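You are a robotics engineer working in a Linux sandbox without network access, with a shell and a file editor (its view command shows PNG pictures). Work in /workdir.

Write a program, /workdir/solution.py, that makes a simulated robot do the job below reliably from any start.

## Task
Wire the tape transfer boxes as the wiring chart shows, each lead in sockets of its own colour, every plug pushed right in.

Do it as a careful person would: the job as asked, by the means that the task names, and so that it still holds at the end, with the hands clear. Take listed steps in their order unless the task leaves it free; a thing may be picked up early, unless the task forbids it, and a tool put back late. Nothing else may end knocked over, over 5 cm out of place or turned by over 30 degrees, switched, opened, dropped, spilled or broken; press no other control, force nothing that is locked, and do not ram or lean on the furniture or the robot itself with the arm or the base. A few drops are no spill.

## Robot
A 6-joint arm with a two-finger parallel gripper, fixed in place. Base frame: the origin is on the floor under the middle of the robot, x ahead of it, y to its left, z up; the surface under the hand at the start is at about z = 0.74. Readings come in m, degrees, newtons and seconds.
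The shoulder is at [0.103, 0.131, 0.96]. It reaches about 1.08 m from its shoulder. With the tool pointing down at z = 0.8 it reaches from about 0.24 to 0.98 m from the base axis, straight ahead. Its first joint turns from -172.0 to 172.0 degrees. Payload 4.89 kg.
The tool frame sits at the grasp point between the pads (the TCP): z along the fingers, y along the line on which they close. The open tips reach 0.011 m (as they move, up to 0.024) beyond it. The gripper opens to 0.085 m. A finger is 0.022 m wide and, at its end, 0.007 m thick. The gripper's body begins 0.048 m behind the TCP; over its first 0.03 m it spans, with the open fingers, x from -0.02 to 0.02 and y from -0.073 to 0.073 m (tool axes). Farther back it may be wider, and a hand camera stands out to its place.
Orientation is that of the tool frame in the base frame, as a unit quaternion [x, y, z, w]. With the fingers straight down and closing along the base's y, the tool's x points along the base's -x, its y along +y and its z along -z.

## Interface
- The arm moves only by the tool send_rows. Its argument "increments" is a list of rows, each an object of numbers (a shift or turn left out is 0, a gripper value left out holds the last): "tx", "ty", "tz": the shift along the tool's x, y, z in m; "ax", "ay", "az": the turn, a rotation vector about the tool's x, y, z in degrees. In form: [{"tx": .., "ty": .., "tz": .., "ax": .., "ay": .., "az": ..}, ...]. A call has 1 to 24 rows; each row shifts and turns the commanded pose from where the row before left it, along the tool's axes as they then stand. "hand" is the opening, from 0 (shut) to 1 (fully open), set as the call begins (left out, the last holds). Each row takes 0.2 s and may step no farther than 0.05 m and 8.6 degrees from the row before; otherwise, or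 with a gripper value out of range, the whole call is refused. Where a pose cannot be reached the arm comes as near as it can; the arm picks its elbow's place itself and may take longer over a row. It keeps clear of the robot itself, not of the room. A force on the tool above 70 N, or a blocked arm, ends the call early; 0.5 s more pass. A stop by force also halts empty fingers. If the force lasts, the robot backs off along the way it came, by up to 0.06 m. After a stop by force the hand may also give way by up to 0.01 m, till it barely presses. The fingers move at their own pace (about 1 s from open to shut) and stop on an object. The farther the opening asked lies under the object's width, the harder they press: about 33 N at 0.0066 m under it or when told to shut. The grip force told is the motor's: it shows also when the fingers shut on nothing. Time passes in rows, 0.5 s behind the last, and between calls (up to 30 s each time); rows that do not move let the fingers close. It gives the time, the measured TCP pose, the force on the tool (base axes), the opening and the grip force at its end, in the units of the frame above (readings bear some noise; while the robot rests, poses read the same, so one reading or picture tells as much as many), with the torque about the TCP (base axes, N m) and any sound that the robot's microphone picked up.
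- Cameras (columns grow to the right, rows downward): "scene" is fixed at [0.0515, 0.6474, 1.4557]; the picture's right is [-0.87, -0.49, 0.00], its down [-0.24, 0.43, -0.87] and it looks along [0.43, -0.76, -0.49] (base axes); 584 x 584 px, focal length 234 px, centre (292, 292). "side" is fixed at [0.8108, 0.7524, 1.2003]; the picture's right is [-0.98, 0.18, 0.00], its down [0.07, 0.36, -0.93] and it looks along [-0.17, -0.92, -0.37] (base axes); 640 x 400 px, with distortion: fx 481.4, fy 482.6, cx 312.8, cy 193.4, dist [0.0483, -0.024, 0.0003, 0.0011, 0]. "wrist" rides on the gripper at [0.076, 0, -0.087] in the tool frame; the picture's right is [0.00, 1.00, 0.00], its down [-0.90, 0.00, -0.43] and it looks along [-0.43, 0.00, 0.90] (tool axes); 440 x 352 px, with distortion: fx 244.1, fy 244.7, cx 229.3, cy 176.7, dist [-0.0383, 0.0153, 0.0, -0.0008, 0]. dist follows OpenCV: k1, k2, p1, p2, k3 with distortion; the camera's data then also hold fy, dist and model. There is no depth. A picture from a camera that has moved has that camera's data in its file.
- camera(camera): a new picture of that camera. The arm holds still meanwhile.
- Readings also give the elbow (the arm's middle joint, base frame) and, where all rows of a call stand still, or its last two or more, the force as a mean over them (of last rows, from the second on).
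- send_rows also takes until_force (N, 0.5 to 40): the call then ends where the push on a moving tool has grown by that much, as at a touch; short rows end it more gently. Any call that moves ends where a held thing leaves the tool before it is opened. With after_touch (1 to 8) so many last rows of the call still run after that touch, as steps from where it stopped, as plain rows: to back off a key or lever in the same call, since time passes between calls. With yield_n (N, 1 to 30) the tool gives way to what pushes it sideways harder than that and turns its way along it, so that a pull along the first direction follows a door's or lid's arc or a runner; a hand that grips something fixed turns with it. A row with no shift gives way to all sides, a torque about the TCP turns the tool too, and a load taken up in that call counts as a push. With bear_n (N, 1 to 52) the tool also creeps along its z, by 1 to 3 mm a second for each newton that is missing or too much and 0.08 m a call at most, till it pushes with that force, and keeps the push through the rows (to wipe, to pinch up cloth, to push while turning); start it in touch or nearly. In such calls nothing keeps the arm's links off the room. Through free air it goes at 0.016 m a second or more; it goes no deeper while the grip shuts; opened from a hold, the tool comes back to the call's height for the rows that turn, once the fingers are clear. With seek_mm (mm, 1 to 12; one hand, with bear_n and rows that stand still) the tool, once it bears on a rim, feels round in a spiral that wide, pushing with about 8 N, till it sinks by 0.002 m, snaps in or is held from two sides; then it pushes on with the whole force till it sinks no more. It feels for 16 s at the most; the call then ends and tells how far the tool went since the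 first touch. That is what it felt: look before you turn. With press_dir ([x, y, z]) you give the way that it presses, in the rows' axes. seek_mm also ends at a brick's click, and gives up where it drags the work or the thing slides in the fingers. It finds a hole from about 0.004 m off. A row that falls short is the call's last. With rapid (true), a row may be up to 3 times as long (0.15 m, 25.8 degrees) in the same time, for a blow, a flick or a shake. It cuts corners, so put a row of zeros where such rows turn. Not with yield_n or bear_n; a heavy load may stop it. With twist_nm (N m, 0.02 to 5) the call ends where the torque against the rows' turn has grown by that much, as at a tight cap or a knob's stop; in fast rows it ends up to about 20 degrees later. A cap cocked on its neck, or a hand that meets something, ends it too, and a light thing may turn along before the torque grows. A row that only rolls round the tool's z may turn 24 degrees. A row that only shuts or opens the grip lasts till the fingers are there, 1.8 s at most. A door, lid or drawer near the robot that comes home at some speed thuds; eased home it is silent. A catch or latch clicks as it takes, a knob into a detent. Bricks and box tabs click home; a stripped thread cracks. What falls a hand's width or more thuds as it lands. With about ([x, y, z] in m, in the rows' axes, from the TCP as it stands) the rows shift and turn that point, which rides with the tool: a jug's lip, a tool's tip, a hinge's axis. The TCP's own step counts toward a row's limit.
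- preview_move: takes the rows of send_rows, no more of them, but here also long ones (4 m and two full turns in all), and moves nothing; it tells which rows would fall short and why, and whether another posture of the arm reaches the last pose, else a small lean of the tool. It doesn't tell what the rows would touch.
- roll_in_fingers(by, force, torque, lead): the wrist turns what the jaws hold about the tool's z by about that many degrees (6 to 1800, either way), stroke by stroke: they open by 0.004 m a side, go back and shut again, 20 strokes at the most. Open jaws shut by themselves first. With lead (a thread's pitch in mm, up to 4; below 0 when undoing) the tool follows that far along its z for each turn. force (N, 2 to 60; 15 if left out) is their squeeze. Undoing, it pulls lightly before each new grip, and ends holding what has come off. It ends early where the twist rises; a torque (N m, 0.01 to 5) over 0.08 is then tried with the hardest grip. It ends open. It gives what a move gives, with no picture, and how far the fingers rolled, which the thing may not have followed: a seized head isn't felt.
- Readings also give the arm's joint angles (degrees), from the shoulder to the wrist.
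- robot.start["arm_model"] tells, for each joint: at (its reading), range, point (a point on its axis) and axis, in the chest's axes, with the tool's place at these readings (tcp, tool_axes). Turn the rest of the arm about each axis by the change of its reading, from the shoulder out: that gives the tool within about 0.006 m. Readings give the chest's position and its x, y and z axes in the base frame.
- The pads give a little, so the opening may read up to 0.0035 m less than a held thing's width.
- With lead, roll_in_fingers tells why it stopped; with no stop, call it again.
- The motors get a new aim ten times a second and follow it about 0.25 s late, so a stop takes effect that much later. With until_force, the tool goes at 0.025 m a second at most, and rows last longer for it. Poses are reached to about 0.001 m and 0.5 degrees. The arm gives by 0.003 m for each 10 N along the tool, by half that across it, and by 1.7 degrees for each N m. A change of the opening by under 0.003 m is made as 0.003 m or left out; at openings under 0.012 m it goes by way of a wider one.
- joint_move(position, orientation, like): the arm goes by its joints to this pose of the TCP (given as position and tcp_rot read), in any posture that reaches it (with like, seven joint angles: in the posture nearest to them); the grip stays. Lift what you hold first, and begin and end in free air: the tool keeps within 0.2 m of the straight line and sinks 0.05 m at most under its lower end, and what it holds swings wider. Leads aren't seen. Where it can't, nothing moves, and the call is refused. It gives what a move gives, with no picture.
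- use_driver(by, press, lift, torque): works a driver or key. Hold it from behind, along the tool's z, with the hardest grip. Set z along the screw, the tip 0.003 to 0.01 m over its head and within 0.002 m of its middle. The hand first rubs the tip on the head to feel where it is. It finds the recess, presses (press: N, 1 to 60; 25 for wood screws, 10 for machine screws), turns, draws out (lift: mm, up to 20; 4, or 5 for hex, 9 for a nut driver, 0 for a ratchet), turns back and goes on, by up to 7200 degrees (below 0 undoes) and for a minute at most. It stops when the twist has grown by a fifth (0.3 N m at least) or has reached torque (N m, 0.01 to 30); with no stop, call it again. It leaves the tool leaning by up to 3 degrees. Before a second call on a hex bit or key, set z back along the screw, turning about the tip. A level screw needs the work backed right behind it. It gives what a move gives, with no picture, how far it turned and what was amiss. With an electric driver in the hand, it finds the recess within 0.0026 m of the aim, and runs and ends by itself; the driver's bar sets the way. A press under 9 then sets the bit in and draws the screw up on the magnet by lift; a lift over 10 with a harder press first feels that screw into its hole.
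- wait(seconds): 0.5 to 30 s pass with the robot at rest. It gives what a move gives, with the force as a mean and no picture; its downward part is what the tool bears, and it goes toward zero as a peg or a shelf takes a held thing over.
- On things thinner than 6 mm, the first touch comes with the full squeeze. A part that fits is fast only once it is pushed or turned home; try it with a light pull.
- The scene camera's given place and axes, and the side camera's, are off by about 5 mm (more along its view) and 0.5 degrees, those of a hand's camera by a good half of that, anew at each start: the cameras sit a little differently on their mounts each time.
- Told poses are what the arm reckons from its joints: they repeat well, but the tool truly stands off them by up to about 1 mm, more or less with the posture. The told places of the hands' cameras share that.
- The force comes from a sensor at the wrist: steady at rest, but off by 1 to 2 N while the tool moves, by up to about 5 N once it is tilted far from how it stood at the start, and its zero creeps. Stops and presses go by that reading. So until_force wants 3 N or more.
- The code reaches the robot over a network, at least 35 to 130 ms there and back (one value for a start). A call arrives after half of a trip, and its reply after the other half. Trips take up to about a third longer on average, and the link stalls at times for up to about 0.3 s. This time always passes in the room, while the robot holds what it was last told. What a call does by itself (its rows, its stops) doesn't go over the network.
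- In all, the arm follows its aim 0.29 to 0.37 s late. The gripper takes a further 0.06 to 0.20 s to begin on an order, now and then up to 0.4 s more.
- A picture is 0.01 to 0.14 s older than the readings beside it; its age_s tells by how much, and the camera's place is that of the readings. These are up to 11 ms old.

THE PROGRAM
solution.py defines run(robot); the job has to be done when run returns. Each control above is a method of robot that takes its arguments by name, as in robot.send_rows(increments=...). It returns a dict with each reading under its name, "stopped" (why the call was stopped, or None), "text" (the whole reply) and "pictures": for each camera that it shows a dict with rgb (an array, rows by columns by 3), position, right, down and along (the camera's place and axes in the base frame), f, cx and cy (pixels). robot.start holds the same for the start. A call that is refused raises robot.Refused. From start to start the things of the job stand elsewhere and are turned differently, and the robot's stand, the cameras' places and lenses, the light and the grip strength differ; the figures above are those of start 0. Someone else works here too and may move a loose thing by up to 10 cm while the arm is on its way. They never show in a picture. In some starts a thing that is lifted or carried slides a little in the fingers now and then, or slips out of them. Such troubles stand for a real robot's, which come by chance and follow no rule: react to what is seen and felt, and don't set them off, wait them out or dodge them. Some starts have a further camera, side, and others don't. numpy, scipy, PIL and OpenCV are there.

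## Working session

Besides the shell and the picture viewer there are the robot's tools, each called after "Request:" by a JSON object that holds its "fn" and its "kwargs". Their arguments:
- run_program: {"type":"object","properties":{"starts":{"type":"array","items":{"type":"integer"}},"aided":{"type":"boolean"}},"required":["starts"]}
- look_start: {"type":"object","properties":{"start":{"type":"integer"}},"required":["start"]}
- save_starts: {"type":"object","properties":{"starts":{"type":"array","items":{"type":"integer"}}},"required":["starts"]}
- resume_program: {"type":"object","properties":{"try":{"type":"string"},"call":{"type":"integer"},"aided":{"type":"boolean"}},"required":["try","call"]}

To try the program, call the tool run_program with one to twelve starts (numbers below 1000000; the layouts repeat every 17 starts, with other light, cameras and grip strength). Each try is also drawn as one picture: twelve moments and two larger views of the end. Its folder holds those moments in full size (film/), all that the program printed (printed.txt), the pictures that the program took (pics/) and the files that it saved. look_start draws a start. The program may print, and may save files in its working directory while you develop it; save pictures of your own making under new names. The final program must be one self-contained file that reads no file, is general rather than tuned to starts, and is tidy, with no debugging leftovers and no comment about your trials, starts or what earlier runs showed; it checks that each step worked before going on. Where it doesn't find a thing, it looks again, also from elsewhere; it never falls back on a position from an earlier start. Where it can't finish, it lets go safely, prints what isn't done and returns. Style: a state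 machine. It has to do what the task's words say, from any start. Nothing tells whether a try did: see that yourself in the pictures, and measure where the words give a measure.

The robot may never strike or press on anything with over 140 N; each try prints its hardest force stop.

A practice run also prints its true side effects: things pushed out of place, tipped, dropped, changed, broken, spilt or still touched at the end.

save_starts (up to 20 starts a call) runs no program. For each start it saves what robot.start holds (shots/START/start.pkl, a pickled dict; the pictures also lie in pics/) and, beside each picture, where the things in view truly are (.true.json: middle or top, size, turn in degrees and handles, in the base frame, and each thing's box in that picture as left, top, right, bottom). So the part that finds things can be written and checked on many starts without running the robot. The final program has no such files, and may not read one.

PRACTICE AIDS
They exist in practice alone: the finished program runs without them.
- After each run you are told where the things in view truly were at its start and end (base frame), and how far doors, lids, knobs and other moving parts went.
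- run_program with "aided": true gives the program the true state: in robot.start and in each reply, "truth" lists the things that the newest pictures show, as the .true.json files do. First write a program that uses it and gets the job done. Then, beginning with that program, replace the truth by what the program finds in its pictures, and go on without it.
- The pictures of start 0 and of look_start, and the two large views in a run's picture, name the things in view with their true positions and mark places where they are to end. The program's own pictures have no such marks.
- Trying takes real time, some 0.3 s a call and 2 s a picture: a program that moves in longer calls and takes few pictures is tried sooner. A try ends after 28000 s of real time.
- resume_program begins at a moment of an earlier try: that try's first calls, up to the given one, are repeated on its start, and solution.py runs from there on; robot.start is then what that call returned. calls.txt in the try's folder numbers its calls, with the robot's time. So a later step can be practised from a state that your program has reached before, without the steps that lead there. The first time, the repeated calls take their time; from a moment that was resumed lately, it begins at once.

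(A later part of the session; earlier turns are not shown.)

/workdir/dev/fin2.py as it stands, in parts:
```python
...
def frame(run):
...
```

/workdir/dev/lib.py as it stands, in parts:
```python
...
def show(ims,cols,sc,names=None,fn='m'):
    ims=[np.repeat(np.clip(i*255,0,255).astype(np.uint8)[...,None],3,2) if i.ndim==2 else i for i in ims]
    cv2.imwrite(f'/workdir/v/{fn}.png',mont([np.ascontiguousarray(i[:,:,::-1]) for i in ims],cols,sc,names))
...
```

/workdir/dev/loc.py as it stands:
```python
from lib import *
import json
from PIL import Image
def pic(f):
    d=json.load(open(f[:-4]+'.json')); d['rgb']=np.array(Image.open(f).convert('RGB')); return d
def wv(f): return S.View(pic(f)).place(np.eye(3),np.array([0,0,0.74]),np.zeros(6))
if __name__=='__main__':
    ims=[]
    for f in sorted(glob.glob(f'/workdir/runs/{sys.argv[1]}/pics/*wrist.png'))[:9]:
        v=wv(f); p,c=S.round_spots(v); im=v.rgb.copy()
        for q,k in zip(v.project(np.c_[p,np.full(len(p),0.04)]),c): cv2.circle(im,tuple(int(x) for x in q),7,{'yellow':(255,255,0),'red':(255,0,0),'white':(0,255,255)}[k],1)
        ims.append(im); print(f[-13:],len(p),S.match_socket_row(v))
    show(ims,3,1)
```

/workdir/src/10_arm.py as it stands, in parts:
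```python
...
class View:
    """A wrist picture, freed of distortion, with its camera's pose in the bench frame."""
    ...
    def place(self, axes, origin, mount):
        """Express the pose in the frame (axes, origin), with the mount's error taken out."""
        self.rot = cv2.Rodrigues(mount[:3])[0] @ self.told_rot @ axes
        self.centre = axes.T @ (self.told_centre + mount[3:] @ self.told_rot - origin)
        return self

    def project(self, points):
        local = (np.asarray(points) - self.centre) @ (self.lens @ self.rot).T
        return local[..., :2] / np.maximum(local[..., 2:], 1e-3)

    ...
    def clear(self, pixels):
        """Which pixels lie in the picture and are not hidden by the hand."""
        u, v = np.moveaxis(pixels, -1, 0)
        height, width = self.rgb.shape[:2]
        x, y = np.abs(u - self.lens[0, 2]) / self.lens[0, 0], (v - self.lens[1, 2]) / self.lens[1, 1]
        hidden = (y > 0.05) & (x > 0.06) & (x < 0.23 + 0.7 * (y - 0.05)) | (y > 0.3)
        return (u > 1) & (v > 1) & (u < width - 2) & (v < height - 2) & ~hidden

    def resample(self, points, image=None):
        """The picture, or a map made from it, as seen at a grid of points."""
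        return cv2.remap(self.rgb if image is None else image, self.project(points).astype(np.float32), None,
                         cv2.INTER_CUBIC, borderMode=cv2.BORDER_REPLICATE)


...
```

View /workdir/v/m3.png

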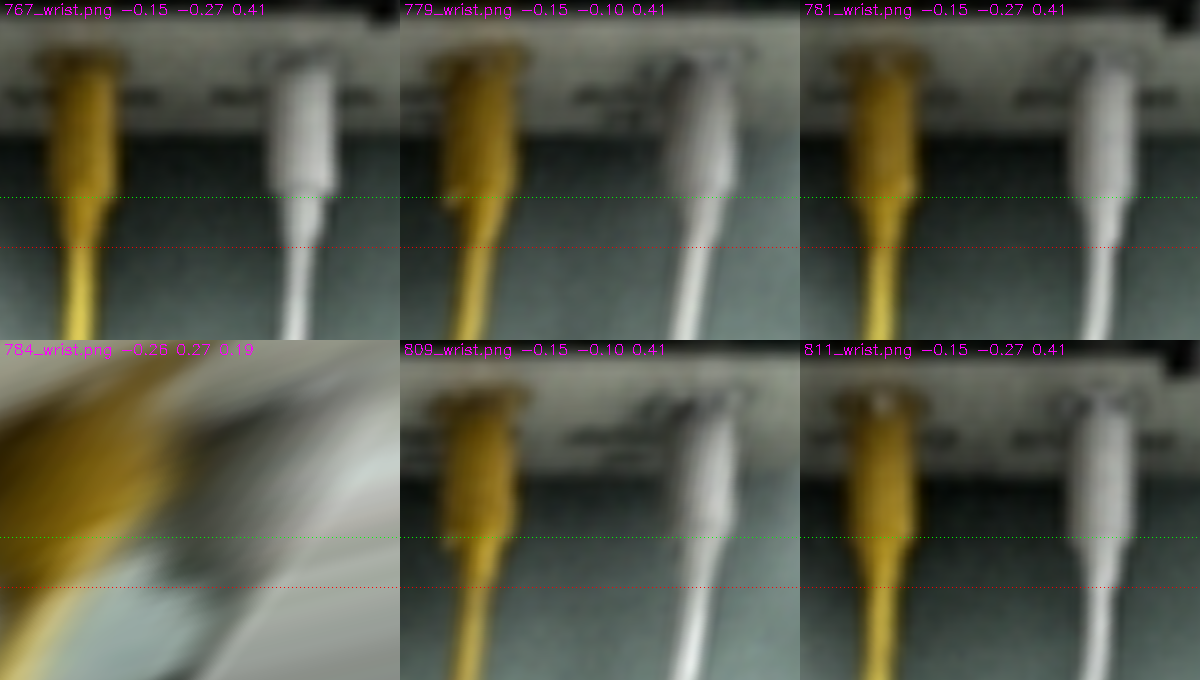

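View /workdir/runs/042_start138/film.png

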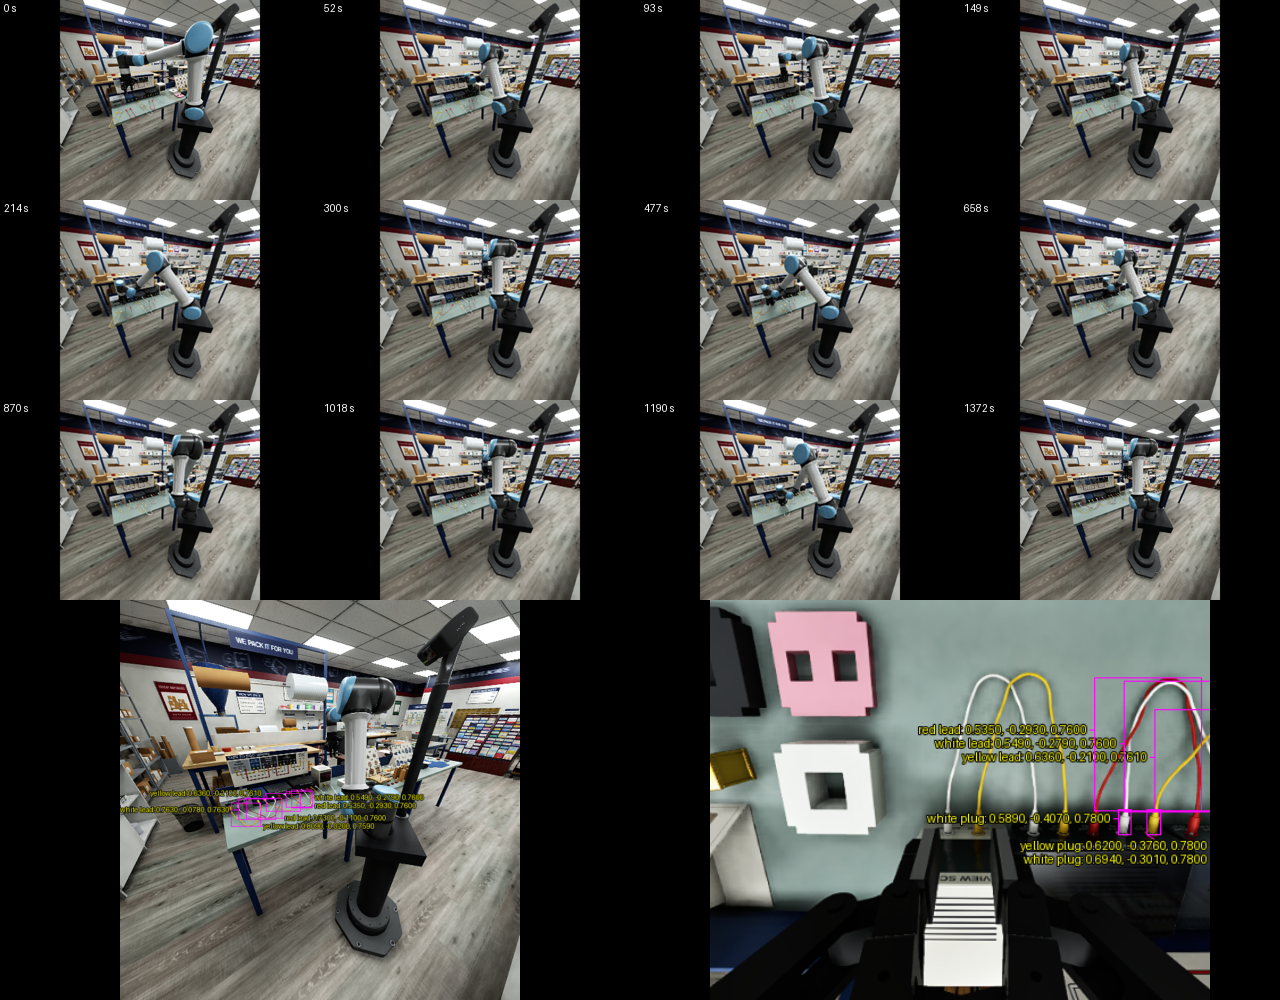

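View /workdir/runs/042_start139/film.png

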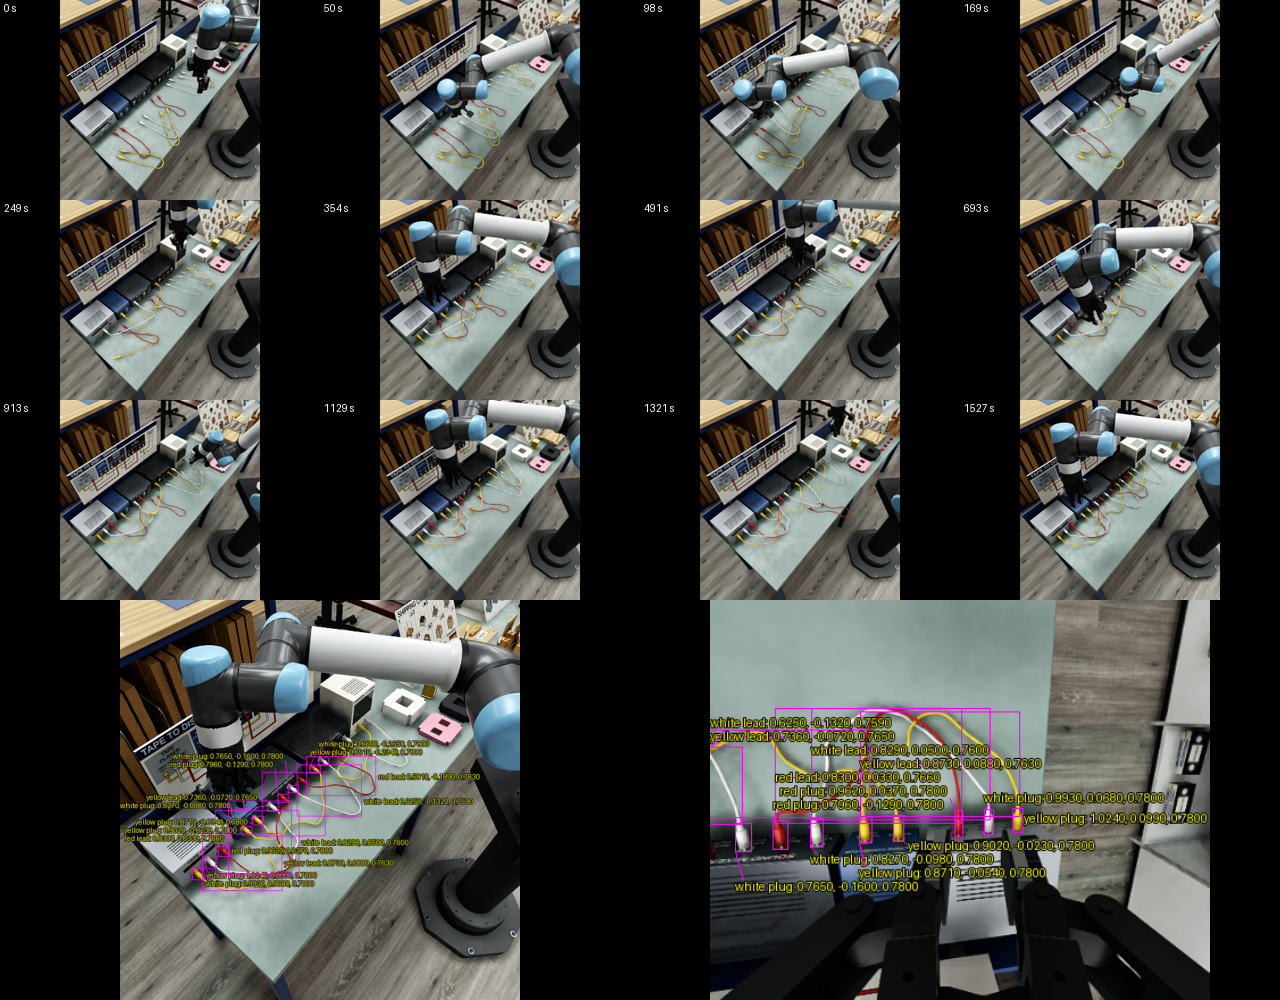

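```bash
cd /workdir/dev && cat > chk139.py <<'E'
from fin2 import *
import cv2
a,so,fs=frame('042_start139')
out=[]
for f in fs:
    v=S.View(pic(f)).place(a.axes,a.origin,a.mount)
    if v.centre[2]<0.385: continue
    c=0.0007
    x,y=np.meshgrid(np.arange(0.01,-0.27,-c),np.arange(so[0][1]+0.04,so[0][1]-0.50,-c),indexing='ij'); P=np.stack([x,y,np.full_like(x,0.015)],-1)
    cl=v.clear(v.project(P)).mean()
    if cl>0.8 and abs(v.centre[1]-(so[3][1]))<0.085:
        out.append((v.resample(P).copy(),f.split('/')[-1]+' %.2f %.2f'%tuple(v.centre[:2])))
print(len(out),[t for _,t in out])
sel=out[:10]+out[-2:]
show([cv2.resize(p,None,fx=0.8,fy=0.8,interpolation=cv2.INTER_AREA) for p,_ in sel],3,1,[t for _,t in sel])
cv2.imwrite('/workdir/v/m5.png',cv2.resize(out[-1][0],None,fx=2,fy=2,interpolation=cv2.INTER_CUBIC)[:,:,::-1])
E
python chk139.py; cp ../v/m.png ../v/m4.png
```

```text
26 ['025_wrist.png -0.15 0.24', '064_wrist.png -0.15 0.24', '097_wrist.png -0.15 0.24', '134_wrist.png -0.15 0.24', '160_wrist.png -0.15 0.24', '190_wrist.png -0.15 0.24', '221_wrist.png -0.15 0.24', '249_wrist.png -0.15 0.24', '281_wrist.png -0.15 0.24', '307_wrist.png -0.15 0.24', '334_wrist.png -0.15 0.24', '359_wrist.png -0.15 0.24', '410_wrist.png -0.15 0.24', '467_wrist.png -0.15 0.24', '522_wrist.png -0.15 0.24', '576_wrist.png -0.15 0.24', '633_wrist.png -0.15 0.24', '657_wrist.png -0.15 0.24', '683_wrist.png -0.15 0.24', '710_wrist.png -0.15 0.24', '754_wrist.png -0.15 0.24', '780_wrist.png -0.15 0.24', '807_wrist.png -0.15 0.24', '832_wrist.png -0.15 0.24', '860_wrist.png -0.15 0.24', '887_wrist.png -0.15 0.24']
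```

View /workdir/v/m4.png

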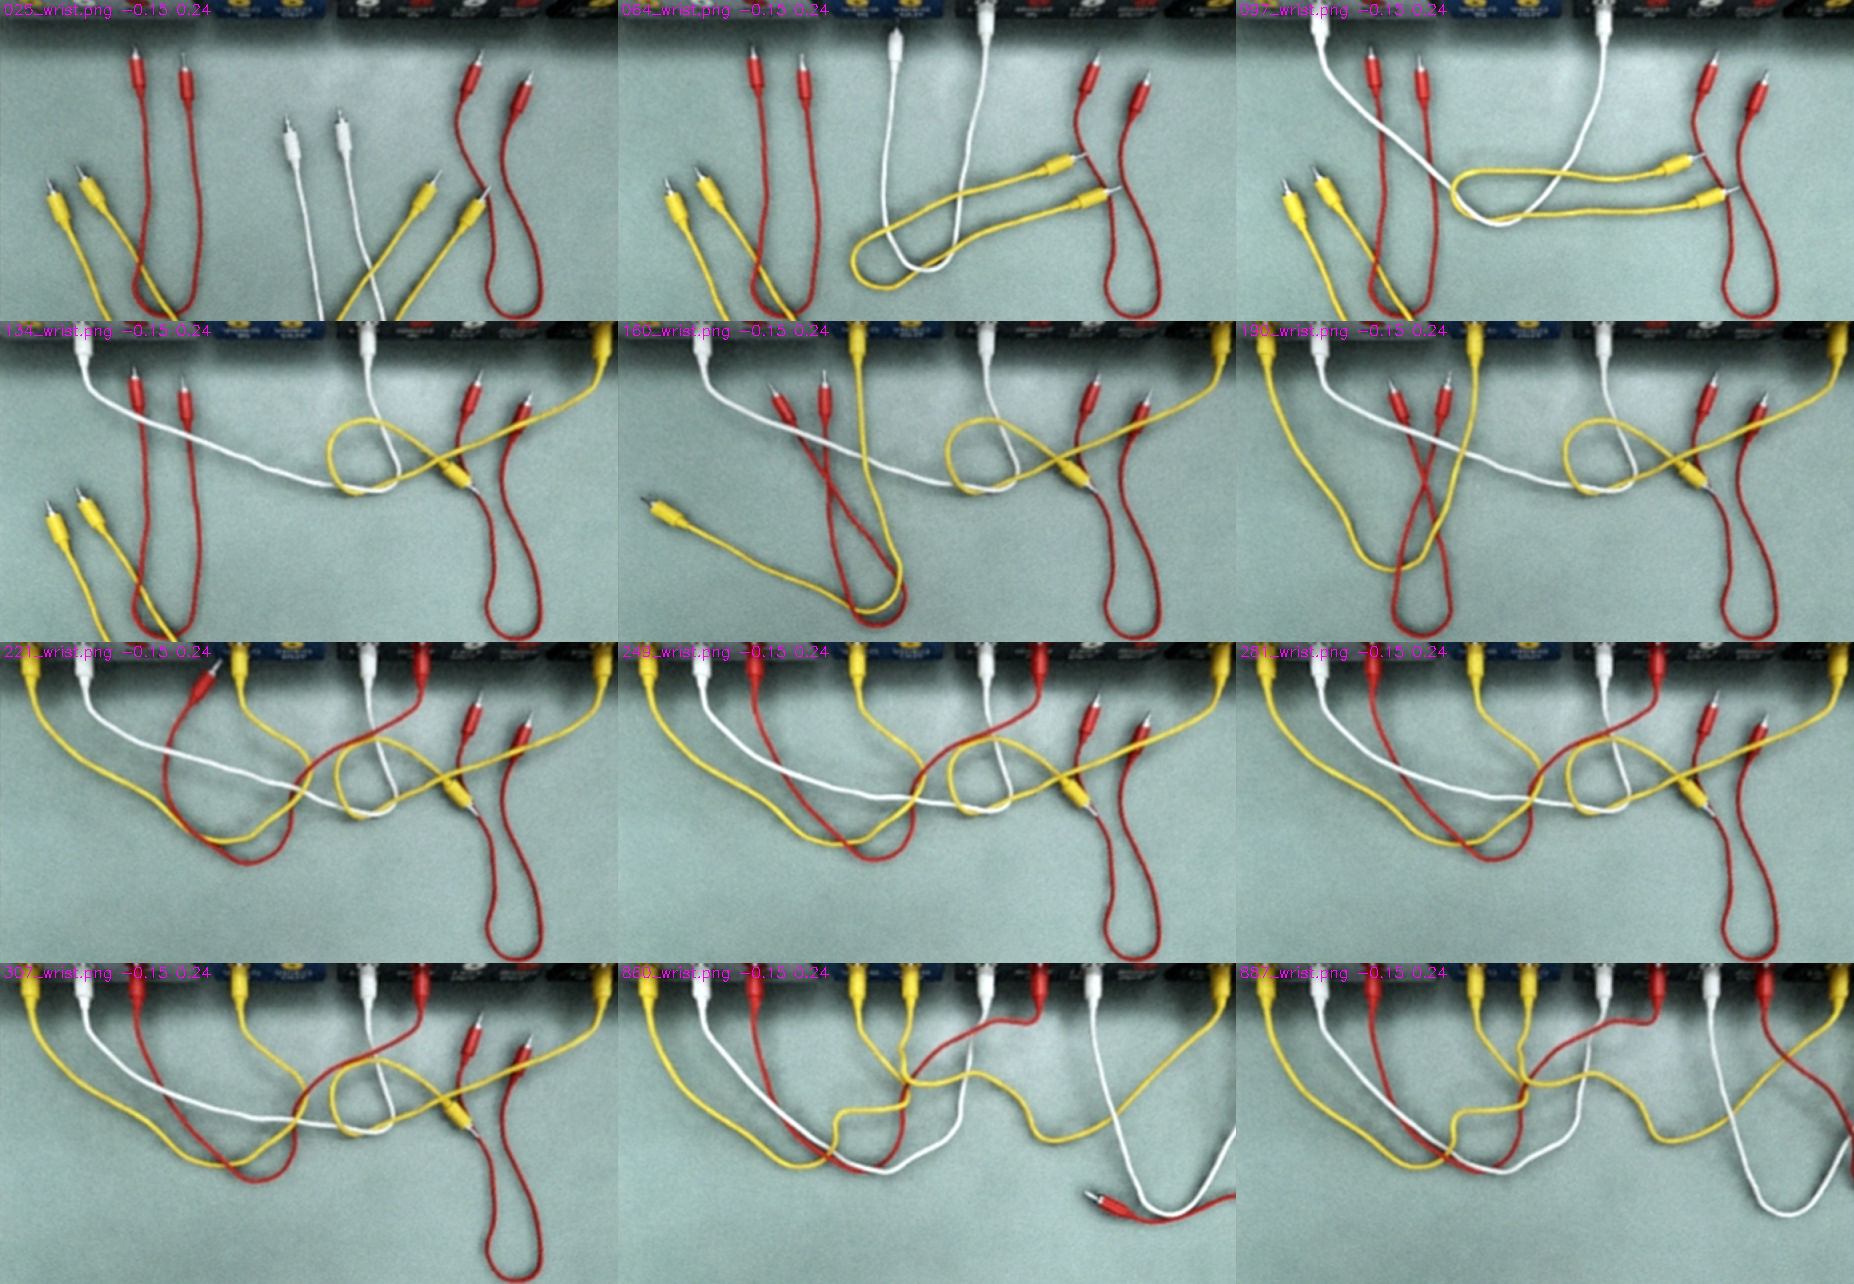

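View /workdir/v/m5.png

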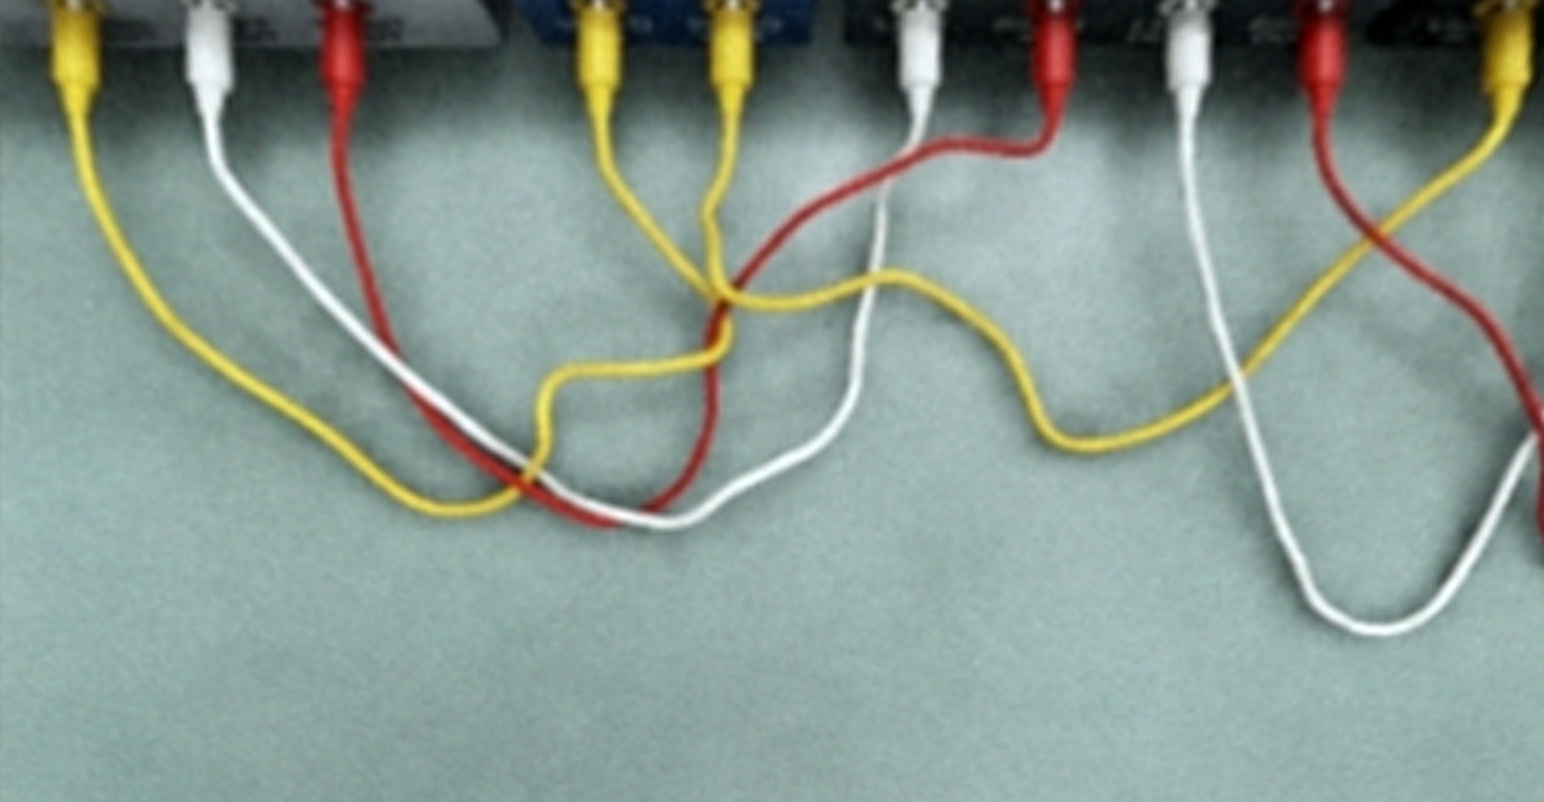

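```bash
cd /workdir && md5sum solution.py runs/042_start*/solution.py | awk '{print $1}' | sort | uniq -c; python -m py_compile solution.py && echo compiles; grep -nE "^import|^from" solution.py; grep -nE "open\(|imread|imwrite|pickle|np\.load|np\.save|truth|TODO|debug" solution.py; wc -l solution.py; cat runs/042_start*/printed.txt | sort | uniq -c
```

```text
     13 93d52ee1be739a0eebde76d47b4a65c4
compiles
7:import collections
8:import functools
9:import itertools
10:from dataclasses import dataclass, replace
12:import cv2
13:import numpy as np
14:from scipy.optimize import least_squares
15:from scipy.spatial.distance import cdist
16:from scipy.spatial.transform import Rotation, Slerp
1523 solution.py
     12 Done: all leads are plugged in as the chart shows.
```

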